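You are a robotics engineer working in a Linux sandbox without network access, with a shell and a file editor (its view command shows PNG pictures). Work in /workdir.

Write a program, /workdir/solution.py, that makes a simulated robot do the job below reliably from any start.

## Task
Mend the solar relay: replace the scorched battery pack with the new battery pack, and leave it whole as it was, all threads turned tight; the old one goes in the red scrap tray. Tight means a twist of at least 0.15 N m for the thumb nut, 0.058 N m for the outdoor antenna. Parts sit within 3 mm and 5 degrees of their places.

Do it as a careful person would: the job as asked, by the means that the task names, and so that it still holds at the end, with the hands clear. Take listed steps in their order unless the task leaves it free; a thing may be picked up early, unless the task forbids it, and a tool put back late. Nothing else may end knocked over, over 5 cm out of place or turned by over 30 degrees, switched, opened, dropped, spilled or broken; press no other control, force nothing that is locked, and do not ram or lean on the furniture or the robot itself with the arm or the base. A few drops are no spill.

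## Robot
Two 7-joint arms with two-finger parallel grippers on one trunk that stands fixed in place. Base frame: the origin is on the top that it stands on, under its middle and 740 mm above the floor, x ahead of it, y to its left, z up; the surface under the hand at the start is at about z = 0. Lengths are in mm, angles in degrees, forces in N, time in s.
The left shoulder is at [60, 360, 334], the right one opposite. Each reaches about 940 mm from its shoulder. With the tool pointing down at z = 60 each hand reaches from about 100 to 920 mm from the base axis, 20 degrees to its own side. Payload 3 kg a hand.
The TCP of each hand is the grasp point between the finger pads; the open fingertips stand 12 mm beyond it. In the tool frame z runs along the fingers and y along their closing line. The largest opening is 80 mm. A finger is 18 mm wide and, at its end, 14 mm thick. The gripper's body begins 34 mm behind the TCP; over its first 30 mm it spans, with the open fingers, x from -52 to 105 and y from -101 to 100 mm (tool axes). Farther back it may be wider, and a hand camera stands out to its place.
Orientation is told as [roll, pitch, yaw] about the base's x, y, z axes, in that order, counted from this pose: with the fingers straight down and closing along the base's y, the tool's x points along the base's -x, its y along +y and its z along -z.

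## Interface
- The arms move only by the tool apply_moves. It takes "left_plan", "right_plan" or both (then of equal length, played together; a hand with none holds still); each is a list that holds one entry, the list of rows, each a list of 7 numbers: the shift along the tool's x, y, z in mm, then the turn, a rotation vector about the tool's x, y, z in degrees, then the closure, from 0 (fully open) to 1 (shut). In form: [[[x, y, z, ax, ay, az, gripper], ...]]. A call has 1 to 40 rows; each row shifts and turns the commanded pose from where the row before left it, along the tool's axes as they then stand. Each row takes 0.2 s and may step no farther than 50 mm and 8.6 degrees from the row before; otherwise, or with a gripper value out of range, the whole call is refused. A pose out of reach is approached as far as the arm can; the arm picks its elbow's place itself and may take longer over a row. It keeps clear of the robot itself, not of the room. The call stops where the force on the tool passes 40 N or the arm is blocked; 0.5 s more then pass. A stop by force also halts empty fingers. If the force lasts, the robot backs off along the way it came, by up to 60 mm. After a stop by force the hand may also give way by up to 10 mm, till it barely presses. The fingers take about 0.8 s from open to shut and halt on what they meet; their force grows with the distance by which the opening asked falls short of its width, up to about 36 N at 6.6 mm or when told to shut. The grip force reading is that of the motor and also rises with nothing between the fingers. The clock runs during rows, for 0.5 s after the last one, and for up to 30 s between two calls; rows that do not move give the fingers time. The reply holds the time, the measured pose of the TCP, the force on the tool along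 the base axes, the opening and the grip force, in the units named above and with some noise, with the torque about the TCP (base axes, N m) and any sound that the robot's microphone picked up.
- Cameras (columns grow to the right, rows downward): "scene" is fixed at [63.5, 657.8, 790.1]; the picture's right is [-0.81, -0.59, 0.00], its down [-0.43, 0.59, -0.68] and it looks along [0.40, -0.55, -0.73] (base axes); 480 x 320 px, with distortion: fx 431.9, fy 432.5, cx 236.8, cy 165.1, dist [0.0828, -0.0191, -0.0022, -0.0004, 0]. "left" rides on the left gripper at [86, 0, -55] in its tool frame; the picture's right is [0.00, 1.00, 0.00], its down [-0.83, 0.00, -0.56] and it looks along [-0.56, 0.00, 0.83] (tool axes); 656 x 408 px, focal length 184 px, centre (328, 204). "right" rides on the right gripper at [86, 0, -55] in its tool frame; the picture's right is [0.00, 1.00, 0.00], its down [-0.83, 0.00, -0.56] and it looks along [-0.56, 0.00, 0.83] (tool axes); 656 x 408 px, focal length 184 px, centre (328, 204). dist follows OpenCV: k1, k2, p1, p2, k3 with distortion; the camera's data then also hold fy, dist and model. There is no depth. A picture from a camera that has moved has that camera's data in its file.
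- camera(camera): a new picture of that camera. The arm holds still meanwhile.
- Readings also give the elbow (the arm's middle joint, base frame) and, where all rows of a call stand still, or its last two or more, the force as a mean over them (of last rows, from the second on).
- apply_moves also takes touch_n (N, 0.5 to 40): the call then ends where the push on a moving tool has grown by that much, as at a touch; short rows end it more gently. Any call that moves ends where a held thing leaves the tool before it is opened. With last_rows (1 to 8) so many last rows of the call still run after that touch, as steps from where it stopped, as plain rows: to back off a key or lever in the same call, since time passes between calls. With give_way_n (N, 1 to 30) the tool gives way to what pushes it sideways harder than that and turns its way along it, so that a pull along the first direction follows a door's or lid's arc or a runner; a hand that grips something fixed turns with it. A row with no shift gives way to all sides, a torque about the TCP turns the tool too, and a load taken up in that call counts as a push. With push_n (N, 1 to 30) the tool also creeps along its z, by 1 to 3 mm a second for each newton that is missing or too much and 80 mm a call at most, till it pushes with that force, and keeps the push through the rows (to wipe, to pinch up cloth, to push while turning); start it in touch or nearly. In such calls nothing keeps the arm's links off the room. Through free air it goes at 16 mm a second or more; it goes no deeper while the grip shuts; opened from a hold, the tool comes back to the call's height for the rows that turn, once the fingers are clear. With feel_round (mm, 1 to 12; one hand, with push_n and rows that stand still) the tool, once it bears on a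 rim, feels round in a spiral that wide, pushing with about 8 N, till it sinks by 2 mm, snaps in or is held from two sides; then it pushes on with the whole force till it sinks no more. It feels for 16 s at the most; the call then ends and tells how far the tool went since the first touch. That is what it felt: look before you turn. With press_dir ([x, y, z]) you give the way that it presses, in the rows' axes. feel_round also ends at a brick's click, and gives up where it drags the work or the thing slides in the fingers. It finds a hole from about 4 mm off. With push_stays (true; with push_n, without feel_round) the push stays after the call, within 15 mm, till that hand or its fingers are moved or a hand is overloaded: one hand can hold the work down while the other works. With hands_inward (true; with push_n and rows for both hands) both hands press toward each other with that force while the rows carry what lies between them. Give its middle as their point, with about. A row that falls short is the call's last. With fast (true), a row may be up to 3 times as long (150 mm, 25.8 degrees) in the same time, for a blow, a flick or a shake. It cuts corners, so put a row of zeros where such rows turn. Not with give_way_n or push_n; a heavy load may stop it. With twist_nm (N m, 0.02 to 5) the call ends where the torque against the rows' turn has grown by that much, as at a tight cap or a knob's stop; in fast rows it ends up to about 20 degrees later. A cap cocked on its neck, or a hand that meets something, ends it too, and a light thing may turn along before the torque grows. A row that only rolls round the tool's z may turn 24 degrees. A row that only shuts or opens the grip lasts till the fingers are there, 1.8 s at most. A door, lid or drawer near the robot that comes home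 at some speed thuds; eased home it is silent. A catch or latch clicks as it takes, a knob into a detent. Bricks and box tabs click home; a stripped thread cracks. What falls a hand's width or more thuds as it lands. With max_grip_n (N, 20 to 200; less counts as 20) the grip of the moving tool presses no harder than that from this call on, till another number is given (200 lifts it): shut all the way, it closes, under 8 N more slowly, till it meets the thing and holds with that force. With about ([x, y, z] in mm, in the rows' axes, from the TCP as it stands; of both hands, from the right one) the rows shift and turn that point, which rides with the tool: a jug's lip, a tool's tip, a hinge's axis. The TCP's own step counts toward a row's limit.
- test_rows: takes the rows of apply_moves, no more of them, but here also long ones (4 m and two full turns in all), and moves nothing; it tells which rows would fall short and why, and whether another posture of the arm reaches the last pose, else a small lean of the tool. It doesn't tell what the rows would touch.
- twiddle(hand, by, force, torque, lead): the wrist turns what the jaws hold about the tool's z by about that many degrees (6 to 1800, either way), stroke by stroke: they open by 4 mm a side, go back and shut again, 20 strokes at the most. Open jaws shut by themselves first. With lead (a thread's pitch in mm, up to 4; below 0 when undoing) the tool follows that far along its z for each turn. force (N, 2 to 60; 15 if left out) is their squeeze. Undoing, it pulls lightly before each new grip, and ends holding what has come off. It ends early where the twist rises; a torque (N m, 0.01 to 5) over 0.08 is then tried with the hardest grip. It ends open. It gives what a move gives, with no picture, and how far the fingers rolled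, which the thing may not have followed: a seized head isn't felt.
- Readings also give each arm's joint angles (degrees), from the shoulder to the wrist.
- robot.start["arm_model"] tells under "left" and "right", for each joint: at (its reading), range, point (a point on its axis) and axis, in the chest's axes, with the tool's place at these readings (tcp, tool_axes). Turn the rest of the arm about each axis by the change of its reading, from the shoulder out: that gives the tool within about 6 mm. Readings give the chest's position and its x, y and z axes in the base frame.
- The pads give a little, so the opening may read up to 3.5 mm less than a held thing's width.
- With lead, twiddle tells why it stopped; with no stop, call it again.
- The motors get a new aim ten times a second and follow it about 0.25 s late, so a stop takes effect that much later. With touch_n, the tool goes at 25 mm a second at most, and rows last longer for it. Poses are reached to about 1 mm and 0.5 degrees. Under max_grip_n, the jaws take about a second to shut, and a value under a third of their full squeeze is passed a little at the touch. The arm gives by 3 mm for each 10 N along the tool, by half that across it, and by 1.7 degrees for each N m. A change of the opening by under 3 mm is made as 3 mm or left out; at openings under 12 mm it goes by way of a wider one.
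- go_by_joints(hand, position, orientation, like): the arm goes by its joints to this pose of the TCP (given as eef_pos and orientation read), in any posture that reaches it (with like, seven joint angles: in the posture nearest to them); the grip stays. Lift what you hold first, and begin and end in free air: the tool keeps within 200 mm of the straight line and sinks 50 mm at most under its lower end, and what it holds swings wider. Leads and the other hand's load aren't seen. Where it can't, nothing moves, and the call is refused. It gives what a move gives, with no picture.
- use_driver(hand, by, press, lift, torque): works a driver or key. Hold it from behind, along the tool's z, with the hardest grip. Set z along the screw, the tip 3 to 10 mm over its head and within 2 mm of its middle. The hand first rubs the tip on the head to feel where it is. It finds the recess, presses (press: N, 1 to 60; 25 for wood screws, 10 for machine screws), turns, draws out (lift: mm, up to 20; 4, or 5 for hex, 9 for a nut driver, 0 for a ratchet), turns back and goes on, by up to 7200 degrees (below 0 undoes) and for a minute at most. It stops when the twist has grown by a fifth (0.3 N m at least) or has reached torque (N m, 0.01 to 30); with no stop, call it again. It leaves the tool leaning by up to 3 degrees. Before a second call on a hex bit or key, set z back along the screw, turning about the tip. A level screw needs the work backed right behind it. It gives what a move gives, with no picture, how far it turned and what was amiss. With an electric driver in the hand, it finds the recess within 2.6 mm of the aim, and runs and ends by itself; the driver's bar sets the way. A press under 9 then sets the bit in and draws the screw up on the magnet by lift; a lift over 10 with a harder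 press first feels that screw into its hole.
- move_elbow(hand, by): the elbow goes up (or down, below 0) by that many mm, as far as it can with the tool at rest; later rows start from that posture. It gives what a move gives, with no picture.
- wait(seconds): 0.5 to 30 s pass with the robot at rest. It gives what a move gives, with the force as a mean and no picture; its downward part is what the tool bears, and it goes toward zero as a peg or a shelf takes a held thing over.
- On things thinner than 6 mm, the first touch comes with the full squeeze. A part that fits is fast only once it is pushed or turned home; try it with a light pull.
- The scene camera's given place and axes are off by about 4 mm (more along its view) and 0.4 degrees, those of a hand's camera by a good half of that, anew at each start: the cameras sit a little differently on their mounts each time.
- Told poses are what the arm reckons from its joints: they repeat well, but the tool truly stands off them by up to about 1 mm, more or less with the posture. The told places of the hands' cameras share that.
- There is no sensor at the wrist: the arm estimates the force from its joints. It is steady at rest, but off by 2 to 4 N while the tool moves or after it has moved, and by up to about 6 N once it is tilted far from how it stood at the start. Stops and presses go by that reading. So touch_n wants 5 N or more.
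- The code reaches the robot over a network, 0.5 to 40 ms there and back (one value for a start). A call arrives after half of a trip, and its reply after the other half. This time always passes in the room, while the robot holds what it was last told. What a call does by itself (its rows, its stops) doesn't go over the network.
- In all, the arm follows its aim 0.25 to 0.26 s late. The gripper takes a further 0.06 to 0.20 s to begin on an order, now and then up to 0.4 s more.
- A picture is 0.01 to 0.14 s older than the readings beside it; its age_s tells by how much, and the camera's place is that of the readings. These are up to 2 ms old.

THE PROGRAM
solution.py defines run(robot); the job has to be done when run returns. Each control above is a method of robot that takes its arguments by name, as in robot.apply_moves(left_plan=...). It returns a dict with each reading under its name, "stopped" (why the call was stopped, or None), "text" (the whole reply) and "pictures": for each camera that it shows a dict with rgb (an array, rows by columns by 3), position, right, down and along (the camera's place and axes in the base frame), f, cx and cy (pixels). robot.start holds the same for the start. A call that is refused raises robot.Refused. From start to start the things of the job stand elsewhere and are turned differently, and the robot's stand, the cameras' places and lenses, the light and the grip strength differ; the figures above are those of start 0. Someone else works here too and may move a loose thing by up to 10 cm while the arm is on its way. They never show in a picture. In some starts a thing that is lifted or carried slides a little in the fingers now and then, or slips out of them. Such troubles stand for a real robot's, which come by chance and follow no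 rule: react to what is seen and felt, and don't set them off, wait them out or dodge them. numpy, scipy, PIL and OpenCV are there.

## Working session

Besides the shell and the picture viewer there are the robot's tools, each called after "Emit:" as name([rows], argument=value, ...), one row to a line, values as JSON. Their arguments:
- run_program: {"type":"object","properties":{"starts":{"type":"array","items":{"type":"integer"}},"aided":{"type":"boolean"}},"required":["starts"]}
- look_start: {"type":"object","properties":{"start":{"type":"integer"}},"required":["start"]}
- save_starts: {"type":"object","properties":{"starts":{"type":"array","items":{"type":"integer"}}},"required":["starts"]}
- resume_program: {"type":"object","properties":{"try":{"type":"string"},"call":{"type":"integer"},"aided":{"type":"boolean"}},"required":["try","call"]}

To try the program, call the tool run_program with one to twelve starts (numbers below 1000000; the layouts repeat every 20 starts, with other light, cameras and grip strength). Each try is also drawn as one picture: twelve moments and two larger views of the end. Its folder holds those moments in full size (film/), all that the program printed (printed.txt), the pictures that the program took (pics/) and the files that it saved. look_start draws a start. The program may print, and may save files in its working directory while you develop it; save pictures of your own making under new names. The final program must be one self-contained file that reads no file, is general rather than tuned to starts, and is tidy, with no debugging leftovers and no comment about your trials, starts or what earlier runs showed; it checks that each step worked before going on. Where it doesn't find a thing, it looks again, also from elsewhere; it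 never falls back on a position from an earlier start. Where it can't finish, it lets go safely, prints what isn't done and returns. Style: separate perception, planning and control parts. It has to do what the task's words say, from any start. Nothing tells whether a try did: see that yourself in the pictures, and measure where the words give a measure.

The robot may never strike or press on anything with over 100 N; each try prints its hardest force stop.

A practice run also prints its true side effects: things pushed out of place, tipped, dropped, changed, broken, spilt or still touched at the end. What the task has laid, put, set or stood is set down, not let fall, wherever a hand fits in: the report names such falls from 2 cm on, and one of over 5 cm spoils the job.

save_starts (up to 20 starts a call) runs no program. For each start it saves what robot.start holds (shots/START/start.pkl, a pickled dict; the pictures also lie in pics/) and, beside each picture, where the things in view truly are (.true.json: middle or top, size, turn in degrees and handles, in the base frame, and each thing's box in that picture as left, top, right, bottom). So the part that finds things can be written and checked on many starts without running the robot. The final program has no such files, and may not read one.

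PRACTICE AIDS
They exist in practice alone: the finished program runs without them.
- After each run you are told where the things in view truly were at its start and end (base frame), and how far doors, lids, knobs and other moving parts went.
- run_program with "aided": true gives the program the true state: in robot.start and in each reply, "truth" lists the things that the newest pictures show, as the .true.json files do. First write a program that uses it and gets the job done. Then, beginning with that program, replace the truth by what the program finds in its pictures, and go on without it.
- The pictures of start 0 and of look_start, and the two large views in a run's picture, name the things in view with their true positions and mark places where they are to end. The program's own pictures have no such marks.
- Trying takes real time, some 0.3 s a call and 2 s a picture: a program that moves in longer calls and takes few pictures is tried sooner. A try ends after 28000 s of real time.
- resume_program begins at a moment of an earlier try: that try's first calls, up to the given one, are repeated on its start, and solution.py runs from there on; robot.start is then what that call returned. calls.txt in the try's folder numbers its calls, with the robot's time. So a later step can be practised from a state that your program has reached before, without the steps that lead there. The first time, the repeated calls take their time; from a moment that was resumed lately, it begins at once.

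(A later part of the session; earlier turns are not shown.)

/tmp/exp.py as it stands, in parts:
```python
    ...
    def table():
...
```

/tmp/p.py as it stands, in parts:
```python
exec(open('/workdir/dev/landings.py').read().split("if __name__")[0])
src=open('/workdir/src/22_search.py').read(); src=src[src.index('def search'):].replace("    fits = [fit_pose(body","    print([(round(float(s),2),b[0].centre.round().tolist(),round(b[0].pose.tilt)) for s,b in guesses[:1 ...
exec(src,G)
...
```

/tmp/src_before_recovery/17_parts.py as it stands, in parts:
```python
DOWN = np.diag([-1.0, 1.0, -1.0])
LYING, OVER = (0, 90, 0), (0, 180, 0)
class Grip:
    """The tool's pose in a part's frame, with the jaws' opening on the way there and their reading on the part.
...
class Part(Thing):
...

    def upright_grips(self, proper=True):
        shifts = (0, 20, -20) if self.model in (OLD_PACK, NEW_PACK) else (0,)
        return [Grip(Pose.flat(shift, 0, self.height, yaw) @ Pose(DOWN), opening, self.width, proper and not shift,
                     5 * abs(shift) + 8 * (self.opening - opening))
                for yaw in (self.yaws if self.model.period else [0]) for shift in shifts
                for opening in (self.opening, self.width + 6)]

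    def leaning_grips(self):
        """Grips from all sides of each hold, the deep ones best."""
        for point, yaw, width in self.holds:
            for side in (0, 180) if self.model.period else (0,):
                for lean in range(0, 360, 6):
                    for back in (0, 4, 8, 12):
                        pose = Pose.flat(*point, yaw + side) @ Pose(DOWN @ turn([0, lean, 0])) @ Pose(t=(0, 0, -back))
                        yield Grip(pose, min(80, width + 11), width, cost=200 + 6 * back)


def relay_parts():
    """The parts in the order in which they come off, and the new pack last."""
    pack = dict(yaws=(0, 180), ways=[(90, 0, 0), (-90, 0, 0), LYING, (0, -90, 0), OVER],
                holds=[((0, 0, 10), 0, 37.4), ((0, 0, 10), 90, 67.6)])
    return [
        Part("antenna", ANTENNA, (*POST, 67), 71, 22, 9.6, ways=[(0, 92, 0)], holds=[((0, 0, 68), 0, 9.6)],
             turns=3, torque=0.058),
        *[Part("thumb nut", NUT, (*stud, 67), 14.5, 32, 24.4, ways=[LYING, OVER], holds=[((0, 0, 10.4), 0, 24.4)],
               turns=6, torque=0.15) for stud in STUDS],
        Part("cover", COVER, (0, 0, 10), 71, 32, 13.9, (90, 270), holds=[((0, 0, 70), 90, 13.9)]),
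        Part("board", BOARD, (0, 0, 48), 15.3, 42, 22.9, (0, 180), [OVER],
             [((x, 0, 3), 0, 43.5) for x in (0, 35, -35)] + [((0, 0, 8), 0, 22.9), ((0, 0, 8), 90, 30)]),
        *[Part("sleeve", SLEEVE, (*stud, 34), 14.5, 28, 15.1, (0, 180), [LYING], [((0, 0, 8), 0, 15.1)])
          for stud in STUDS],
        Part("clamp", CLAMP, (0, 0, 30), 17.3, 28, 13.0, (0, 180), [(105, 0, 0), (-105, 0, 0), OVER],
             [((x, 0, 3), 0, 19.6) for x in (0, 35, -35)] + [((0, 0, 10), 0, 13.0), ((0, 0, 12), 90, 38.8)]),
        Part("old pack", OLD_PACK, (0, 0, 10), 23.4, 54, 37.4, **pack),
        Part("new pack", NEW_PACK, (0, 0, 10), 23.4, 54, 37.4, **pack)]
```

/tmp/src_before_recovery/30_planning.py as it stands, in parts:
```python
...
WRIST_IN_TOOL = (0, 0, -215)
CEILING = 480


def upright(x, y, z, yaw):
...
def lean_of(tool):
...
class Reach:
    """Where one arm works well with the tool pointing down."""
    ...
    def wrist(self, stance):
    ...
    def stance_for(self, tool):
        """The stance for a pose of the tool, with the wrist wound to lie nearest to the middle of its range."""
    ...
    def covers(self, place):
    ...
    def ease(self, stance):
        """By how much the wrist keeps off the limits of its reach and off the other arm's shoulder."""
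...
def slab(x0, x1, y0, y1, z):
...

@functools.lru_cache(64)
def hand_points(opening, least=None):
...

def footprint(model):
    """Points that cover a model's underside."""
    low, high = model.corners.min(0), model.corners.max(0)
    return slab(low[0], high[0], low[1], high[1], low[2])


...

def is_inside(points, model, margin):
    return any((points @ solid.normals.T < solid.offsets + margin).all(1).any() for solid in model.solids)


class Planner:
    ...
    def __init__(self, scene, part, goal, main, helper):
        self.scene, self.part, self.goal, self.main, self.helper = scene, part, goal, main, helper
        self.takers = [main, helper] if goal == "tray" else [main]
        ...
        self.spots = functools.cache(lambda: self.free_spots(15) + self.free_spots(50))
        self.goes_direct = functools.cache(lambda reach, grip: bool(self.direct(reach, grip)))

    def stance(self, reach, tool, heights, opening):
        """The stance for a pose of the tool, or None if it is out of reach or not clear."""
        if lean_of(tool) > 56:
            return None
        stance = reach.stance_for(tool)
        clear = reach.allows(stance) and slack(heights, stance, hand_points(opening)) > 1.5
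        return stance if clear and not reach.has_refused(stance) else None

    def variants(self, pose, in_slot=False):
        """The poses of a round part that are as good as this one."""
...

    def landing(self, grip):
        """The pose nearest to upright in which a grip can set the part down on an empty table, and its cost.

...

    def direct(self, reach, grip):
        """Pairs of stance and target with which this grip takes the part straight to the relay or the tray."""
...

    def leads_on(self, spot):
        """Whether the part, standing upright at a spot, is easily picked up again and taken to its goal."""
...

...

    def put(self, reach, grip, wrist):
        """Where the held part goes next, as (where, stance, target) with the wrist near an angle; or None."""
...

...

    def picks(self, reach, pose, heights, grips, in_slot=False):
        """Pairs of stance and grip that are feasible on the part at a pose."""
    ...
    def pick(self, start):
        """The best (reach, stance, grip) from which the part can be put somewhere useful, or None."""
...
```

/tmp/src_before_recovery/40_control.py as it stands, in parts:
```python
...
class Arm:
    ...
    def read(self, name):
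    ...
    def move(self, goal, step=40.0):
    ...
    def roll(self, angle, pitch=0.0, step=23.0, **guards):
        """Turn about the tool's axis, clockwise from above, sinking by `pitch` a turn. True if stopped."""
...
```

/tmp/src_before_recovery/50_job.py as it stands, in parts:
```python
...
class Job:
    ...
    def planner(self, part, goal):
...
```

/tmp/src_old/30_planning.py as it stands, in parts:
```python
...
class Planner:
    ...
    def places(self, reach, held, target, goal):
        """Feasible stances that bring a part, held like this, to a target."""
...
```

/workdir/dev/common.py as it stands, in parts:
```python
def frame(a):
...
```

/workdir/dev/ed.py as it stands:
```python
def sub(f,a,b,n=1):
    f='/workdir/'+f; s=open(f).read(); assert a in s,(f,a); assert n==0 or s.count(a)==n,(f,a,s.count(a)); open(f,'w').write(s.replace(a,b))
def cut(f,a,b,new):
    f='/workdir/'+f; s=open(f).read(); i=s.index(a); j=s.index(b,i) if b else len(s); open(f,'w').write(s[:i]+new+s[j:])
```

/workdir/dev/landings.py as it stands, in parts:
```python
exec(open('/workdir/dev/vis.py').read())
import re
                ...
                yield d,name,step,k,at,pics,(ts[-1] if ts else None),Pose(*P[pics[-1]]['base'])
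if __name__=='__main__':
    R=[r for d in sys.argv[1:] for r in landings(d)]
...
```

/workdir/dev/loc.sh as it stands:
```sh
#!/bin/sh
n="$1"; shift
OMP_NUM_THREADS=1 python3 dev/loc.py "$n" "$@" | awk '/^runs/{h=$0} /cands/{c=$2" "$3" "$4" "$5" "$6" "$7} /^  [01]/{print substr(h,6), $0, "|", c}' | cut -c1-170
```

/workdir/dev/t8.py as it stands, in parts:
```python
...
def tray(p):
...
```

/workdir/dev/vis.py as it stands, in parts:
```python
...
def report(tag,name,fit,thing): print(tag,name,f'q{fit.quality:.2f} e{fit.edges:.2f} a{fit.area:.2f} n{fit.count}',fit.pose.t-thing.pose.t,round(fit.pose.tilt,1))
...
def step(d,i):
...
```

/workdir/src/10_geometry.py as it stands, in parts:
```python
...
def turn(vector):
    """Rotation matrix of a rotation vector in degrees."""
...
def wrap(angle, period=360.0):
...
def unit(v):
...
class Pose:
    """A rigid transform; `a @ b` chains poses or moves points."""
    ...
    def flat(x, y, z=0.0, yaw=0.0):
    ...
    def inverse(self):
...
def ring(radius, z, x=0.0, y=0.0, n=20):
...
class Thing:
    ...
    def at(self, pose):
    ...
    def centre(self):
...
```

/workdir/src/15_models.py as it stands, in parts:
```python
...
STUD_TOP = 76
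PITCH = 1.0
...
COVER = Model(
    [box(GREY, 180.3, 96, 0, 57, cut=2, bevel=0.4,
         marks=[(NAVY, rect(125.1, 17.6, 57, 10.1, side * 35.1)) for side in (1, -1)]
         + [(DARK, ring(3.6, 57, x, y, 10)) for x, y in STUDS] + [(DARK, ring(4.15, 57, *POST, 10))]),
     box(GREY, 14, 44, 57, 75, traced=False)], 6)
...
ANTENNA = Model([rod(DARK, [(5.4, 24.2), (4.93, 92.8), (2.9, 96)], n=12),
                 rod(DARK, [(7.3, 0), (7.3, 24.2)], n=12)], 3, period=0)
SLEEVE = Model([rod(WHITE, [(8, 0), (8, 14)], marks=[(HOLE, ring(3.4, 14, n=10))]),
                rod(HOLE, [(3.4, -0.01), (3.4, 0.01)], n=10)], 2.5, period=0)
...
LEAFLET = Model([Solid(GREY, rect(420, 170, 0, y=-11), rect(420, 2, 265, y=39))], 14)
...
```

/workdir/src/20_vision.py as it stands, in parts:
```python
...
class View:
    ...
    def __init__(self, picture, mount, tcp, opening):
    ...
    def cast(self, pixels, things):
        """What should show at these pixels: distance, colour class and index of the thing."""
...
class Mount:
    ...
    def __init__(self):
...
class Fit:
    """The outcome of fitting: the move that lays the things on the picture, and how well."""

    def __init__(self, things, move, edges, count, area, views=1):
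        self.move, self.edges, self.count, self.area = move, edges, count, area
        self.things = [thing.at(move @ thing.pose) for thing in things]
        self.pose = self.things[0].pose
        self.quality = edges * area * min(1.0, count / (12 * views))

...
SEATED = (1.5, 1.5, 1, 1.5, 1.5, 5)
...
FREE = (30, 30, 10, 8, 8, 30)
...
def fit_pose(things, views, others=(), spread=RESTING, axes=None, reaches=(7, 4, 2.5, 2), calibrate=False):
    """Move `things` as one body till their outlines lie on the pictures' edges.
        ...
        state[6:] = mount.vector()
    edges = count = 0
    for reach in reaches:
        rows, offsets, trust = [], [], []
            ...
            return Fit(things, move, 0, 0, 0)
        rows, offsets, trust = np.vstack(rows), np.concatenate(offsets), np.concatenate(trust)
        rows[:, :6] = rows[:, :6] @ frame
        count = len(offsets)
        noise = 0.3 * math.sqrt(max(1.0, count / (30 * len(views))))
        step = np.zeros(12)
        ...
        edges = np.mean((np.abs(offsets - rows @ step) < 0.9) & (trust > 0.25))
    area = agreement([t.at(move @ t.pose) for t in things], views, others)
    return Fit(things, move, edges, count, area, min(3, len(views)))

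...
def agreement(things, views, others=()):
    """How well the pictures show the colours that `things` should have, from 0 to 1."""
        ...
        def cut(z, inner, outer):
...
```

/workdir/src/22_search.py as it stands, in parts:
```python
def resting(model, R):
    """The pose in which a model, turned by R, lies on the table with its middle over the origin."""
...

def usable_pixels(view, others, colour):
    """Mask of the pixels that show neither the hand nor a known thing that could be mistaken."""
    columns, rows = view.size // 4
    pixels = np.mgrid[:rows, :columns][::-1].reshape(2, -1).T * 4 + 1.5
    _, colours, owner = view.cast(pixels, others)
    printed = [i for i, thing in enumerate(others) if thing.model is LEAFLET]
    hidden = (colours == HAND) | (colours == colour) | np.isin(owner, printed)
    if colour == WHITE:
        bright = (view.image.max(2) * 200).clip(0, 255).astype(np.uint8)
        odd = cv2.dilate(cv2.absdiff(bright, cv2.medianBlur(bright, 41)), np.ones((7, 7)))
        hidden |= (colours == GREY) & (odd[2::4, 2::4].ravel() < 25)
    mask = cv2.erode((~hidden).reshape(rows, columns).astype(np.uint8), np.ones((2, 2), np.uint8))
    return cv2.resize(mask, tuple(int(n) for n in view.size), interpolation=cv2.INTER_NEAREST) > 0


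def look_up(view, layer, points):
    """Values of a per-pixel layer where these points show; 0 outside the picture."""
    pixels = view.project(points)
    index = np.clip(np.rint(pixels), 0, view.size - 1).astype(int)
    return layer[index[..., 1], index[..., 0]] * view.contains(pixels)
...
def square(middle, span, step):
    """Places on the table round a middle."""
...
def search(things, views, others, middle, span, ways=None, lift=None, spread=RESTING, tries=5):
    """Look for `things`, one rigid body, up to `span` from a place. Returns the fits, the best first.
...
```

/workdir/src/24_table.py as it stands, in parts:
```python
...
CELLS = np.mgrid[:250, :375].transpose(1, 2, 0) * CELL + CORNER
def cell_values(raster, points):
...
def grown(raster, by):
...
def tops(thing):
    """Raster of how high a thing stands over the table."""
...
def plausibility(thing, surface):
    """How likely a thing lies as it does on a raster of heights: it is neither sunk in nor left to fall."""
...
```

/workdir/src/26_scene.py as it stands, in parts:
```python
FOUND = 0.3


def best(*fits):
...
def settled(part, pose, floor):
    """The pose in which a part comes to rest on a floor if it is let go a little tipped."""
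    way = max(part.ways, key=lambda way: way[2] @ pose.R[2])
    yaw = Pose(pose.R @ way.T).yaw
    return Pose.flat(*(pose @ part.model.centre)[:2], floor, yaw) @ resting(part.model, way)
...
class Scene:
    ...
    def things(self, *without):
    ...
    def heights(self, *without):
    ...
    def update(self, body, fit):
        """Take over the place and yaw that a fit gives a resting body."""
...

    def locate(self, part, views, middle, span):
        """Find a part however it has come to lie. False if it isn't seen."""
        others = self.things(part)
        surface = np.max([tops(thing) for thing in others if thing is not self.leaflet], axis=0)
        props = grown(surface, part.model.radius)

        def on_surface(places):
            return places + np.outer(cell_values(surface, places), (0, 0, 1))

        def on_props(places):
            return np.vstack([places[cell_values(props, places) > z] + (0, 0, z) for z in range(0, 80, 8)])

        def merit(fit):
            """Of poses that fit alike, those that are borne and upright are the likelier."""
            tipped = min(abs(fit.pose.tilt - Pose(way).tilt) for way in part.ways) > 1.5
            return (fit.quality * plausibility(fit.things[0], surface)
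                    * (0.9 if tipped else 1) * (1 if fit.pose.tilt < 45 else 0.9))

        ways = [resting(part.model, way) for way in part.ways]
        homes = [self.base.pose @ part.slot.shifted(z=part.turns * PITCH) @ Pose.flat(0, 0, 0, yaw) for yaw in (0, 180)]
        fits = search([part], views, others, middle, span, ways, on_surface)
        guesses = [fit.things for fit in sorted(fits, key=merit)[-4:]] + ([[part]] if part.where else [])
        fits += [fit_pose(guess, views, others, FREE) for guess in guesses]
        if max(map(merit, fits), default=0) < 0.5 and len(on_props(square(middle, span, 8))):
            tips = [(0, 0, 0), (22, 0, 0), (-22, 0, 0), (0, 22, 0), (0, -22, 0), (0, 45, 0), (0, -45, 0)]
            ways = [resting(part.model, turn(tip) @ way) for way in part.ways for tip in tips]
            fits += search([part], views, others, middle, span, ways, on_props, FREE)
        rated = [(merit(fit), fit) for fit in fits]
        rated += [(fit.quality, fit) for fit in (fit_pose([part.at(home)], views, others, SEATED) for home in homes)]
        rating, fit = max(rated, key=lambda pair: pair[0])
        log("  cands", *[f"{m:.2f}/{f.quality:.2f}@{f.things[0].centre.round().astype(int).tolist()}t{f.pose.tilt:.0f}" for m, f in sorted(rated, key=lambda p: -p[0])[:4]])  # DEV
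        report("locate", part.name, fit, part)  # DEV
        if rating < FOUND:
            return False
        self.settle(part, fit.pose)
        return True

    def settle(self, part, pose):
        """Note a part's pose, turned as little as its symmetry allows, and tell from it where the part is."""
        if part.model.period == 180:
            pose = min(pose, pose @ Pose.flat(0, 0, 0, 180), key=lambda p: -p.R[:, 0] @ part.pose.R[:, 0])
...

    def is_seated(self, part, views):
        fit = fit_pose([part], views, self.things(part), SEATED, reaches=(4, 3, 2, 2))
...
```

View /workdir/pics/m.png

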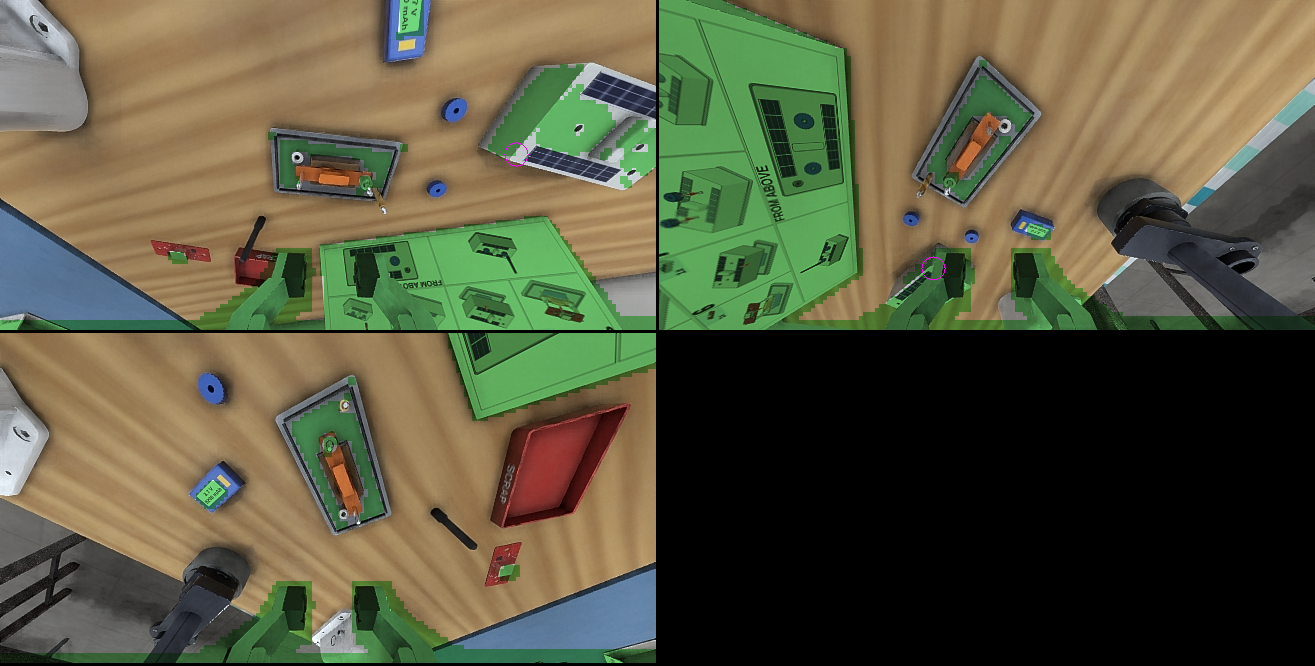

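```bash
cd /workdir; cat > /tmp/e.py <<'EOF'
exec(open('/workdir/dev/ed.py').read())
cut('src/22_search.py','def usable_pixels','def look_up','''def usable_pixels(view, others, colour):
    """Mask of the pixels that show neither the hand nor a known thing that could be mistaken."""
    columns, rows = view.size // 4
    pixels = np.mgrid[:rows, :columns][::-1].reshape(2, -1).T * 4 + 1.5
    _, colours, owner = view.cast(pixels, others)

    def enlarged(mask):
        mask = cv2.dilate(mask.reshape(rows, columns).astype(np.uint8), np.ones((2, 2), np.uint8))
        return cv2.resize(mask, tuple(int(n) for n in view.size), interpolation=cv2.INTER_NEAREST) > 0

    printed = [i for i, thing in enumerate(others) if thing.model is LEAFLET]
    hidden = enlarged((colours == HAND) | (colours == colour) | np.isin(owner, printed))
    if colour == WHITE:
        bright = (view.image.max(2) * 200).clip(0, 255).astype(np.uint8)
        hidden |= enlarged(colours == GREY) & (cv2.absdiff(bright, cv2.medianBlur(bright, 41)) < 20)
    return ~hidden


''')
sub('src/20_vision.py','''    def __init__(self, things, move, edges, count, area, views=1):
        self.move, self.edges, self.count, self.area = move, edges, count, area
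''','''    def __init__(self, things, move, edges, area, evidence):
        self.move, self.edges, self.area = move, edges, area
        self.count = round(100 * evidence)  # DEV
''')
sub('src/20_vision.py','''edges * area * min(1.0, count / (12 * views))''','''edges * area * min(1.0, evidence)''')
sub('src/20_vision.py','''    edges = count = 0
''','''    edges = evidence = 0
''')
sub('src/20_vision.py','''        rows, offsets, trust = np.vstack(rows), np.concatenate(offsets), np.concatenate(trust)
        rows[:, :6] = rows[:, :6] @ frame
        count = len(offsets)
        noise = 0.3 * math.sqrt(max(1.0, count / (30 * len(views))))''','''        evidence = sum(min(1, len(offset) / 12) for offset in offsets) / min(2, len(views))
        rows, offsets, trust = np.vstack(rows), np.concatenate(offsets), np.concatenate(trust)
        rows[:, :6] = rows[:, :6] @ frame
        noise = 0.3 * math.sqrt(max(1.0, len(offsets) / (30 * len(views))))''')
sub('src/20_vision.py','''    area = agreement([t.at(move @ t.pose) for t in things], views, others)
    return Fit(things, move, edges, count, area, min(3, len(views)))''','''    return Fit(things, move, edges, agreement([t.at(move @ t.pose) for t in things], views, others), evidence)''')
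sub('src/20_vision.py','''    """The outcome of fitting: the move that lays the things on the picture, and how well."""''','''    """The outcome of fitting: the move that lays the things on the pictures, and how well.

    edges, area: the shares of the outline and of the colours that match. evidence: below 1 if little is in view.
    """''')
sub('src/26_scene.py','''        fits = search([part], views, others, middle, span, ways, on_surface)''','''        fits = search([part], views, others, middle, span, ways, on_surface, tries=15 if part.model is SLEEVE else 5)''')
EOF
python3 /tmp/e.py; dev/loc.sh sleeve runs/03[3-7]*; python3 /tmp/p.py
```

```text
035_start223 sleeve S12   0 True astray err [0.4 0.6 0.1] tilt 1 true 0 2s | 0.88/0.88@[336, 80, 7]t1 0.85/0.85@[337, 80, 7]t0
035_start223 sleeve S12   1 True astray err [ 0.4  0.6 -0.4] tilt 1 true 0 1s | 0.90/0.90@[336, 80, 7]t1 0.86/0.86@[336, 80, 7]t0
037_start242 sleeve S13   0 True studs err [ 0.8 -0.  -0.4] tilt 0 true 0 18s | 0.66/0.66@[251, 21, 41]t0 0.66/0.66@[251, 21, 41]t0
037_start242 sleeve S13   1 True studs err [ 1.  -0.1 -0.4] tilt 1 true 0 1s | 0.79/0.79@[251, 21, 41]t1 0.79/0.79@[251, 21, 41]t1
037_start247 sleeve S6   0 True table err [ 0.   1.1 -0.1] tilt 1 true 0 2s | 0.92/0.92@[409, -129, 7]t1 0.92/0.92@[409, -129, 7]t0
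037_start247 sleeve S6   1 True table err [-0.2  1.1 -0.2] tilt 1 true 0 1s | 0.90/0.90@[409, -129, 7]t1 0.90/0.90@[409, -129, 7]t1
037_start259 sleeve S6   0 True astray err [-0.8  0.5  0. ] tilt 0 true 180 2s | 0.81/0.81@[248, -74, 17]t0 0.74/0.83@[248, -75, 16]t2
[(0.83, [299.0, -80.0, 18.0], 90), (0.73, [297.0, -88.0, 17.0], 0), (0.71, [312.0, -54.0, 18.0], 90), (0.71, [309.0, -62.0, 18.0], 90), (0.69, [310.0, -61.0, 18.0], 90), (0.67, [248.0, -74.0, 17.0], 0), (0.66, [339.0, 9.0, 17.0], 0), (0.64, [304.0, -66.0, 18.0], 90), (0.62, [310.0, -63.0, 17.0], 0), (0.61, [305.0, -75.0, 17.0], 0)]
[249. -75.  17.] [(np.float64(0.79), [248.0, -75.0, 17.0], 0), (np.float64(0.25), [340.0, 14.0, 17.0], 0), (np.float64(0.2), [300.0, -83.0, 17.0], 0), (np.float64(0.19), [304.0, -62.0, 18.0], 90), (np.float64(0.15), [307.0, -64.0, 17.0], 0), (np.float64(0.14), [309.0, -50.0, 18.0], 90), (np.float64(0.12), [299.0, -79.0, 18.0], 90), (np.float64(0.12), [308.0, -58.0, 18.0], 90), (np.float64(0.11), [304.0, -62.0, 18.0], 90), (np.float64(0.08), [304.0, -71.0, 17.0], 0)]
at truth [array([0.2]), array([0.4]), array([0.4])] 10.0
```

```bash
cd /workdir; cat > /tmp/e.py <<'EOF'
exec(open('/workdir/dev/ed.py').read())
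cut('src/26_scene.py','    def locate(self','    def is_seated','''    def locate(self, part, views, middle, span):
        """Find a part however it has come to lie: in its slot, on something level or propped up. False if unseen."""
        others = self.things(part)
        surface = np.max([tops(thing) for thing in others if thing is not self.leaflet], axis=0)
        props = grown(surface, part.model.radius)

        def on_surface(places):
            return places + np.outer(cell_values(surface, places), (0, 0, 1))

        def on_props(places):
            return np.vstack([places[cell_values(props, places) > z] + (0, 0, z) for z in range(0, 80, 8)])

        def rate(fits):
            """Of poses that fit alike, those that are borne, level and upright are the likelier."""
            for fit in fits:
                tipped = min(abs(fit.pose.tilt - Pose(way).tilt) for way in part.ways) > 1.5
                fit.quality *= plausibility(fit.things[0], surface) * 0.9 ** (tipped + (fit.pose.tilt > 45))
            return sorted(fits, key=lambda fit: -fit.quality)

        ways = [resting(part.model, way) for way in part.ways]
        fits = rate(search([part], views, others, middle, span, ways, on_surface, tries=round(4 + 90 / part.model.radius)))
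        guesses = [fit.things for fit in fits[:4]] + ([[part]] if part.where else [])
        fits += rate([fit_pose(guess, views, others, FREE) for guess in guesses])
        for yaw in (0, 180):
            home = self.base.pose @ part.slot @ Pose.flat(0, 0, part.turns * PITCH, yaw)
            fits.append(fit_pose([part.at(home)], views, others, SEATED))
        if best(*fits).quality < 0.5 and len(on_props(square(middle, span, 8))):
            ways = [resting(part.model, turn(tip) @ way) for way in part.ways for tip in TIPS]
            fits += rate(search([part], views, others, middle, span, ways, on_props, FREE))
        fit = best(*fits)
        log("  cands", *[f"{f.quality:.2f}@{f.things[0].centre.round().astype(int).tolist()}t{f.pose.tilt:.0f}" for f in sorted(fits, key=lambda f: -f.quality)[:4]])  # DEV
        report("locate", part.name, fit, part)  # DEV
        if fit.quality < FOUND:
            return False
        self.settle(part, fit.pose)
        return True

    def settle(self, part, pose):
        """Note a part's pose, turned as little as its symmetry allows, and tell from it where the part is."""
        if part.model.period == 180:
            pose = min(pose, pose @ Pose.flat(0, 0, 0, 180), key=lambda p: -p.R[:, 0] @ part.pose.R[:, 0])
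        elif not part.model.period and 3 < pose.tilt < 177:
            if part.model is SLEEVE and pose.tilt > 90:
                pose = pose @ Pose(turn(OVER), (0, 0, SLEEVE.height))
            pose = pose @ Pose.flat(0, 0, 0, math.degrees(math.atan2(pose.R[2, 1], pose.R[2, 0])))
        in_slot = (self.base.pose @ part.slot).inverse() @ pose
        in_tray = self.tray.pose.inverse() @ pose @ part.model.centre
        turned = abs(wrap(in_slot.yaw, 180)) if part.model.period else 0
        if np.linalg.norm(in_slot.t[:2]) < 3.5 and max(in_slot.tilt, turned) < 6 and pose.t[2] < STUD_TOP:
            part.where = "studs"
        elif part is self.old_pack and (np.abs(in_tray) < (62, 42, 26)).all() and abs(wrap(pose.tilt, 90)) < 12:
            part.where = "tray"
        elif pose.tilt < 4 and abs(pose.t[2]) < 1.5:
            part.where, pose = "table", settled(part, pose, 0)
        else:
            part.where = "astray"
        part.pose = pose
        log("  settled", part.where, pose.t, pose.tilt)  # DEV

''')
sub('src/26_scene.py','FOUND = 0.3\n','FOUND = 0.3\nTIPS = [(0, 0, 0), (22, 0, 0), (-22, 0, 0), (0, 22, 0), (0, -22, 0), (0, 45, 0), (0, -45, 0)]\n')
EOF
python3 /tmp/e.py
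cat > dev/synth.py <<'EOF'
# synthetic landings -> planner chain
exec(open('/workdir/dev/vis.py').read())
from multiprocessing import Pool
from scipy.optimize import minimize
import collections
def log(*a): pass
ORDER=[0,1,2,3,4,5,6,7,8,9,7,6,5,4,3,2,1,0]
def dense(model):
    P=[model.skin]
    for s in model.solids:
        for f in s.faces:
            if np.linalg.norm(f-f.mean(0),axis=1).max()>8: P+= [np.random.default_rng(0).dirichlet(np.ones(len(f))*.5,int(np.linalg.norm(np.cross(f,np.roll(f,-1,0)).sum(0))/25)+1)@f]
    return np.vstack(P)-model.centre
def drop(part,surface,xy,R0):
    pts=dense(part.model)
    def z(a): p=pts@(turn([a[0],a[1],0])@R0).T+(*xy,0); return (cell_values(surface,p)-p[:,2]).max()
    a=np.zeros(2); cur=z(a)
    for st in (2,1,.5):
        for _ in range(40):
            c=min(((z(a+st*d),tuple(a+st*d)) for d in ring(1,0,n=16)[:,:2]))
            if c[0]<cur-1e-3: cur,a=c[0],np.array(c[1])
            else: break
    R=turn([*a,0])@R0
    return Pose(R,np.r_[xy,cur]-R@part.model.centre)
def make(case):
    d,s,seed=case; rng=np.random.default_rng(seed); j=step(d,s); sc=j.scene
    for a in j.arms: a.reach=Reach(a.side)
    for p,q in zip(sc.parts,relay_parts()): p.__dict__.update({k:v for k,v in q.__dict__.items() if k not in('pose','where')})
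    part=sc.parts[ORDER[s-1]]; goal='table' if s<9 else 'tray' if s==9 else 'relay'
    o=sc.things(part); surface=np.max([tops(t) for t in o if t is not sc.leaflet],0)
    tgt=sc.base.centre[:2] if s>9 else rng.normal(size=2)*100+part.centre[:2]
    for _ in range(50):
        xy=part.centre[:2]+unit(tgt-part.centre[:2])*rng.uniform(5,70)+rng.normal(size=2)*10
        k=0 if rng.random()<(.25 if part.model is ANTENNA else .7) else rng.integers(len(part.ways))
        if part.model is COVER: k=0
        pose=drop(part,surface,xy,turn([0,0,part.pose.yaw+rng.normal()*(15 if not k else 180)])@part.ways[k])
        t=part.at(pose); feet=(pose@part.model.skin); 
        if plausibility(t,surface)>.9 and t.centre[2]<(90 if s<4 or s>15 else 60) and (part.model is COVER or cell_values(grown(surface,4),feet).max()<feet[:,2].max()+40): break
    else: return None
    sc.settle(part,pose); return j,part,goal
def one(case):
    m=make(case)
    if not m: return case,'skip','',''
    j,part,goal=m; sc=j.scene; desc=f'{part.name} {part.where} inbase {(sc.base.pose.inverse()@part.centre).round().astype(int).tolist()} tilt {part.pose.tilt:.0f}'; chain=[]; t0=time.time()
    for _ in range(5):
        if part.where==goal: return case,'ok',desc,chain
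        pl=j.planner(part,goal); c=pl.pick(j.arm.stance)
        if c is None: return case,'nogrip',desc,chain
        reach,stance,grip=c; part.where='hand'; c=j.planner(part,goal).put(reach,grip,reach.wrist(stance))
        if c is None: return case,'noput',desc,chain
        where,st2,target=c; chain.append(f'{np.hypot(*stance[4:]):.0f}>{np.hypot(*st2[4:]):.0f}:{where[:3]}{target.tilt:.0f}')
        if where=='table': sc.settle(part,settled(part,target,0))
        else: part.where=where
    return case,'loop',desc,chain
if __name__=='__main__':
    steps=list(map(int,sys.argv[1].split(','))); n=int(sys.argv[2])
    cases=[(d,s,1000*i+s+37*k) for i,d in enumerate(sorted(glob.glob('runs/035_*'))) for s in steps for k in range(n)]
    with Pool(2) as p: R=p.map(one,cases,1)
    cnt=collections.defaultdict(collections.Counter)
    for c,r,desc,ch in R: cnt[c[1]][r]+=1
    for s in cnt: print(s,relay_parts()[ORDER[s-1]].name,dict(cnt[s]))
    for c,r,desc,ch in sorted(R,key=lambda r:r[2]):
        if r not in('ok','skip') or len(sys.argv)>3: print(c[0][-3:],c[1],c[2],r,desc,*ch[:3])
EOF
time OMP_NUM_THREADS=1 python3 dev/synth.py 1,2,3,4,5,6,7,8,9,10,11,12,13,14,15,16,17,18 1 | cut -c1-130
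```

```text
1 antenna {'nogrip': 6, 'ok': 5, 'loop': 1}
2 thumb nut {'loop': 1, 'ok': 11}
3 thumb nut {'ok': 11, 'nogrip': 1}
4 cover {'skip': 11, 'ok': 1}
5 board {'ok': 7, 'nogrip': 5}
6 sleeve {'ok': 8, 'nogrip': 4}
7 sleeve {'loop': 1, 'nogrip': 9, 'ok': 2}
8 clamp {'ok': 6, 'nogrip': 5, 'loop': 1}
9 old pack {'ok': 7, 'nogrip': 5}
10 new pack {'ok': 10, 'loop': 2}
11 clamp {'ok': 11, 'nogrip': 1}
12 sleeve {'ok': 11, 'nogrip': 1}
13 sleeve {'ok': 10, 'nogrip': 2}
14 board {'ok': 11, 'loop': 1}
15 cover {'ok': 12}
16 thumb nut {'ok': 9, 'nogrip': 1, 'loop': 2}
17 thumb nut {'ok': 12}
18 antenna {'ok': 9, 'nogrip': 3}
205 1 1 nogrip antenna astray inbase [-110, 12, 37] tilt 137
230 1 6001 nogrip antenna astray inbase [-14, 16, 86] tilt 109
207 18 1018 nogrip antenna astray inbase [-18, 93, 6] tilt 92
209 1 2001 nogrip antenna astray inbase [-43, 36, 77] tilt 69
237 1 10001 nogrip antenna astray inbase [-52, 34, 77] tilt 71
232 1 8001 loop antenna astray inbase [-57, 3, 88] tilt 106 10>4:tab92 2>2:tab92 2>2:tab92
228 1 5001 nogrip antenna astray inbase [-70, 40, 75] tilt 119
233 1 9001 nogrip antenna astray inbase [-72, 58, 48] tilt 17
230 18 6018 nogrip antenna astray inbase [-85, -105, 6] tilt 92
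231 18 7018 nogrip antenna astray inbase [11, 91, 6] tilt 92
237 14 10014 loop board astray inbase [-194, -46, 6] tilt 180 0>0:tab180 0>0:tab180 0>0:tab180
232 5 8005 nogrip board astray inbase [-9, 39, 22] tilt 152
228 5 5005 nogrip board astray inbase [13, 16, 56] tilt 88
231 5 7005 nogrip board astray inbase [14, 35, 22] tilt 167
233 5 9005 nogrip board astray inbase [17, 75, 13] tilt 9
238 5 11005 nogrip board astray inbase [19, -19, 43] tilt 45
232 8 8008 loop clamp astray inbase [-14, -20, 44] tilt 142 32>0:tab174 6>6:tab180 6>6:tab180
222 8 3008 nogrip clamp astray inbase [-14, 20, 37] tilt 90
237 8 10008 nogrip clamp astray inbase [-39, -11, 38] tilt 98
233 8 9008 nogrip clamp astray inbase [-7, -46, 22] tilt 134
233 11 9011 nogrip clamp astray inbase [27, -110, 8] tilt 108
238 8 11008 nogrip clamp astray inbase [36, 17, 37] tilt 109
223 8 4008 nogrip clamp astray inbase [7, -43, 22] tilt 105
232 10 8010 loop new pack astray inbase [-125, -14, 19] tilt 90 24>24:tab90 0>0:tab90 0>0:tab90
207 10 1010 loop new pack astray inbase [-291, -31, 10] tilt 180 48>30:tab102 18>18:tab90 0>0:tab90
222 9 3009 nogrip old pack astray inbase [-15, 45, 32] tilt 90
232 9 8009 nogrip old pack astray inbase [-18, 22, 29] tilt 90
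228 9 5009 nogrip old pack astray inbase [-21, 44, 23] tilt 0
207 9 1009 nogrip old pack astray inbase [-22, 5, 32] tilt 91
231 9 7009 nogrip old pack astray inbase [0, -20, 22] tilt 4
207 12 1012 nogrip sleeve astray inbase [-115, -57, 8] tilt 90
232 6 8006 nogrip sleeve astray inbase [-22, -34, 19] tilt 11
222 7 3007 nogrip sleeve astray inbase [-38, -58, 12] tilt 80
222 6 3006 nogrip sleeve astray inbase [-4, -22, 35] tilt 27
233 7 9007 nogrip sleeve astray inbase [-44, -21, 17] tilt 0
231 7 7007 nogrip sleeve astray inbase [-46, 29, 17] tilt 0
228 7 5007 nogrip sleeve astray inbase [-49, -18, 17] tilt 0
237 7 10007 nogrip sleeve astray inbase [-66, -22, 18] tilt 90
209 7 2007 nogrip sleeve astray inbase [-68, -9, 17] tilt 0
223 7 4007 nogrip sleeve astray inbase [-69, -30, 17] tilt 0
230 7 6007 nogrip sleeve astray inbase [-72, 2, 18] tilt 90
205 7 7 loop sleeve astray inbase [-74, -42, 21] tilt 85 7>12:tab90 0>0:tab90 0>0:tab90
207 7 1007 nogrip sleeve astray inbase [-8, -9, 52] tilt 76
232 13 8013 nogrip sleeve astray inbase [103, 37, 8] tilt 90
238 6 11006 nogrip sleeve astray inbase [13, -23, 35] tilt 18
231 6 7006 nogrip sleeve astray inbase [34, -13, 41] tilt 9
223 13 4013 nogrip sleeve table inbase [104, 24, 7] tilt 0
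233 16 9016 loop thumb nut astray inbase [-117, -8, 8] tilt 180 18>18:tab180 0>0:tab180 0>0:tab180
222 3 3003 nogrip thumb nut astray inbase [-27, -29, 80] tilt 90
222 16 3016 nogrip thumb nut astray inbase [-7, -77, 8] tilt 180
230 16 6016 loop thumb nut astray inbase [129, 63, 8] tilt 180 12>12:tab180 6>6:tab180 6>6:tab180
205 2 2 loop thumb nut astray inbase [73, 23, 75] tilt 180 0>0:tab180 0>0:tab180 0>0:tab180
real	1m19.547s
user	2m34.567s
sys	0m2.544s
```

```bash
cd /workdir; cat > /tmp/e.py <<'EOF'
exec(open('/workdir/dev/ed.py').read())
cut('src/17_parts.py','    def leaning_grips','def relay_parts','''    def leaning_grips(self):
        """Grips from all sides of each hold, with the middle of the pads (best) or with their corners."""
        for (point, yaw, width), side in itertools.product(self.holds, (0, 180) if self.model.period else (0,)):
            for lean in range(0, 360, 6):
                aimed = Pose.flat(*point, yaw + side) @ Pose(DOWN @ turn([0, lean, 0]))
                for aside, back, play in itertools.product((0, 6, -6), (2, 6, 10), (11, 6)):
                    yield Grip(aimed @ Pose(t=(aside, 0, -back)), min(80, width + play), width,
                               cost=200 + 6 * back + 8 * abs(aside) + 8 * (11 - play))


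''')
sub('src/17_parts.py','holds=[((0, 0, 68), 0, 9.6)],\n             turns=3,','holds=[((0, 0, z), 0, 9.6) for z in (78, 55)],\n             turns=3,')
sub('src/17_parts.py','''ways=[(0, 92, 0)], holds=[((0, 0, z), 0, 9.6) for z in (78, 55)],
             turns=3,''','''ways=[(0, 92, 0)],
             holds=[((0, 0, z), 0, 9.6) for z in (78, 55)], turns=3,''')
sub('src/17_parts.py','''ways=[LYING, OVER], holds=[((0, 0, 10.4), 0, 24.4)],
               turns=6,''','''ways=[LYING, (0, 40, 0), OVER],
               holds=[((0, 0, 10.4), 0, 24.4)], turns=6,''')
sub('src/17_parts.py','''    def upright_grips(self''','''    def way_of(self, pose):
        """Index of the way of lying that a pose is nearest to."""
        return int(np.argmax([way[2] @ pose.R[2] for way in self.ways]))

    def upright_grips(self''')
sub('src/26_scene.py','''    way = max(part.ways, key=lambda way: way[2] @ pose.R[2])
''','''    way = part.ways[part.way_of(pose)]
''')
cut('src/30_planning.py','@functools.lru_cache(64)','def footprint','''def hand_slabs(opening, least=None):
    """The underside of gripper, camera and fingers as (x0, x1, y0, y1, z), in the tool frame.

    least: the narrowest opening that the fingers pass through, if they move.
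    """
    slabs = [(-26, 26, -101, 101, -34), (-33, 33, -101, 101, -48), (-53, -26, -17, 17, -44), (26, 114, -35, 35, -46)]
    inner = (opening if least is None else least) / 2
    return slabs + [(-9, 9, *sorted((side * inner, side * (opening / 2 + outer))), z)
                    for side in (1, -1) for outer, z in ((14, 12), (21, -6), (40, -20))]


@functools.lru_cache(64)
def hand_points(opening, least=None):
    return np.vstack([slab(*bounds) for bounds in hand_slabs(opening, least)])


def misses(tool, opening, cloud, margin=1.0):
    """Whether the open hand, coming along its axis to a pose, misses all points of a cloud."""
    x, y, z = (tool.inverse() @ cloud).T
    return not any(((z < low + margin) & (x0 - margin < x) & (x < x1 + margin) & (y0 - margin < y) & (y < y1 + margin)).any()
                   for x0, x1, y0, y1, low in hand_slabs(opening)[::-1])


def cloud_of(things):
    """Points on the edges and on the tops of things."""
    surface = np.max([tops(thing) for thing in things], axis=0)
    return np.vstack([np.c_[CELLS[surface > 0], surface[surface > 0]], *[t.pose @ t.model.skin for t in things]])


''')
cut('src/30_planning.py','    def leads_on','    def put(','''    def leads_on(self, pose):
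        """Whether the part, laid at a pose, is easily picked up again and taken to its goal or set more upright."""
        way = self.part.way_of(pose)
        if cell_values(self.heights, pose @ self.part.model.skin).any():
            return False
        for reach in self.takers:
            for stance, grip in self.picks(reach, pose, self.roomy, self.righting_grips(way) if way else self.usual_grips):
                if reach.ease(stance) > self.COMFORT and (way or self.goal == "table" or self.goes_direct(reach, grip)):
                    return True
        return False

    def find_righting_grips(self, way):
        """The best grips that take the part, lying this way on an empty table, to a way nearer to upright."""
        pose = resting(self.part.model, self.part.ways[way])
        grips = [grip for grip in self.part.leaning_grips() if rests_clear(pose @ grip.pose, grip.opening)
                 and self.landing(grip)[1] < 500 * way and self.is_safe(grip)]
        return sorted(grips, key=lambda grip: grip.cost + self.landing(grip)[1])[:4]

    def aside(self, reach, grip):
        """Pairs of stance and target with which this grip sets the part down at the best spot on the table."""
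        lying, _ = self.landing(grip)
        for spot in self.spots() if lying else ():
            if reach.covers(spot.t):
                options = [(self.stance(reach, place @ lying @ grip.pose, self.roomy, grip.opening), place @ lying)
                           for place in self.variants(spot)]
                options = [(stance, target) for stance, target in options
                           if stance is not None and reach.ease(stance) > self.COMFORT]
                if self.part.way_of(lying):
                    options = [option for option in options if self.leads_on(settled(self.part, option[1], 0))]
                if options and self.leads_on(settled(self.part, options[0][1], 0)):
                    return options
        return []

''')
cut('src/30_planning.py','    def landing','    def direct','''    def find_landing(self, grip):
        """The pose nearest to upright in which a grip can set the part down on an empty table, and its cost.

        A squat part may be let go a little tipped: it settles by itself.
        """
        part = self.part
        for rank, way in enumerate(part.ways):
            for tip in (0,) if part.model is ANTENNA else (0, 6, -6, 12, -12, 18, -18):
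                pose = resting(part.model, way @ turn(tip * grip.pose.R[:, 1]))
                if rests_clear(pose @ grip.pose, grip.opening):
                    return pose, 500 * rank + 8 * abs(tip) + lean_of(pose @ grip.pose)
        return None, math.inf

''')
sub('src/30_planning.py','''def is_inside(''','''def rests_clear(tool, opening):
    """Whether the hand can stand at a pose over an empty table, with its closing line level."""
    return lean_of(tool) < MOST_LEAN and abs(tool.R[2, 1]) < 0.1 and (tool @ hand_points(opening))[:, 2].min() > 1.5


def is_inside(''')
sub('src/30_planning.py','CEILING = 480\n','CEILING = 480\nMOST_LEAN = 56\n')
sub('src/30_planning.py','''        if lean_of(tool) > 56:
            return None
''','')
sub('src/30_planning.py','''        self.goes_direct = ''','''        self.landing = functools.cache(self.find_landing)
        self.righting_grips = functools.cache(self.find_righting_grips)
        self.goes_direct = ''')
cut('src/30_planning.py','    def picks(',None,'''    def picks(self, reach, pose, heights, grips, in_slot=False, cloud=None):
        """Pairs of stance and grip that are feasible on the part at a pose."""
        for variant, grip in itertools.product(self.variants(pose, in_slot), grips):
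            tool = variant @ grip.pose
            if lean_of(tool) < MOST_LEAN and abs(tool.R[2, 1]) < 0.55 and (cloud is None or misses(tool, grip.opening, cloud)):
                stance = self.stance(reach, tool, heights, grip.opening)
                if stance is not None:
                    yield stance, grip

    def is_safe(self, grip):
        """Whether the hand touches the part with its pads only."""
        model = self.part.model
        return not grip.cost or ((grip.pose.inverse() @ model.corners)[:, 2].min() > -30
                                 and not is_inside(grip.pose @ hand_points(grip.width + 5), model, 1))

    def pick(self, start):
        """The best (reach, stance, grip) from which the part can be put somewhere useful, or None.

        Where the usual grips have no room to spare, all grips are tried against the exact shapes of the things nearby.
        """
        part, reaches = self.part, [self.main, self.helper]
        if part.where in ("relay", "studs"):
            return self.best_pick([self.main], self.round_relay, self.usual_grips, start, in_slot=True)
        grips = part.upright_grips(part.where == "table")
        choice = self.best_pick(reaches, self.heights, grips, start)
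        if choice:
            return choice
        near = [thing for thing in self.scene.things(part, self.scene.leaflet)
                if np.linalg.norm(thing.centre - part.centre) < thing.model.radius + 150]
        return self.best_pick(reaches, self.scene.heights(part, *near), [*grips, *part.leaning_grips()], start,
                              cloud=cloud_of(near) if near else None)

    def best_pick(self, reaches, heights, grips, start, **circumstances):
        options = []
        for reach in reaches:
            for stance, grip in self.picks(reach, self.part.pose, heights, grips, **circumstances):
                wrist = reach.wrist(stance)
                cost = (grip.cost + 2 * abs(stance[4]) + abs(stance[5]) + 120 * (reach is self.helper)
                        + 0.5 * abs(wrist + 45) + 0.15 * abs(wrist - reach.wrist(start))
                        + (0 if self.goes_direct(reach, grip) else 400 + self.landing(grip)[1])
                        + 30 * max(0, self.COMFORT - 10 - reach.ease(stance)))
                options.append((cost, reach, stance, grip))
        tried = set()
        for cost, reach, stance, grip in sorted(options, key=lambda option: option[0]):
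            if cost < math.inf and (reach, grip) not in tried and len(tried) < 12 and self.is_safe(grip):
                tried.add((reach, grip))
                if self.goes_direct(reach, grip) or self.aside(reach, grip):
                    return reach, stance, grip
        return None


''')
sub('src/30_planning.py','''        stance = reach.stance_for(tool)
        clear =''','''        stance = reach.stance_for(tool)
        clear =''')
EOF
python3 /tmp/e.py; cat > /tmp/p.py <<'EOF'
exec(open('/workdir/dev/synth.py').read().split("if __name__")[0])
j=step('runs/035_start205',9)
for a in j.arms: a.reach=Reach(a.side)
for p,q in zip(j.scene.parts,relay_parts()): p.__dict__.update({k:v for k,v in q.__dict__.items() if k not in('pose','where')})
for k in (0,1,4,5,7,9):
    part=j.scene.parts[k]; pl=j.planner(part,'table')
    for w in range(1,len(part.ways)):
        t0=time.time(); gs=pl.righting_grips(w); pose=resting(part.model,part.ways[w])
        print(part.name,w,[(g.cost,round(lean_of(pose@g.pose)),round(pl.landing(g)[1]),round(pl.landing(g)[0].tilt)) for g in gs[:3]],round(time.time()-t0,1))
EOF
python3 /tmp/p.py
```

```text
antenna 1 [(308, 50, 42, 0), (308, 50, 42, 0), (308, 44, 48, 0)] 0.0
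thumb nut 1 [(260, 54, 78, 6), (300, 54, 78, 6), (260, 48, 126, 12)] 0.1
thumb nut 2 [(236, 40, 0, 0), (236, 46, 6, 0), (236, 34, 6, 0)] 0.1
thumb nut 3 [(308, 48, 626, 102), (348, 48, 626, 102), (308, 42, 674, 108)] 0.0
board 1 [] 0.3
sleeve 1 [(308, 54, 120, 12), (348, 54, 120, 12), (308, 48, 168, 18)] 0.0
clamp 1 [] 0.2
clamp 2 [] 0.2
clamp 3 [] 0.6
new pack 1 [(260, 54, 78, 6), (236, 54, 120, 12), (236, 48, 126, 12)] 0.2
new pack 2 [(260, 54, 78, 6), (236, 54, 120, 12), (236, 48, 126, 12)] 0.2
new pack 3 [(236, 54, 78, 6), (212, 54, 120, 12), (236, 36, 96, 6)] 0.3
new pack 4 [(236, 54, 78, 6), (236, 36, 96, 6), (212, 54, 120, 12)] 0.3
new pack 5 [(260, 48, 626, 102), (308, 54, 578, 96), (308, 30, 602, 96)] 0.4
```

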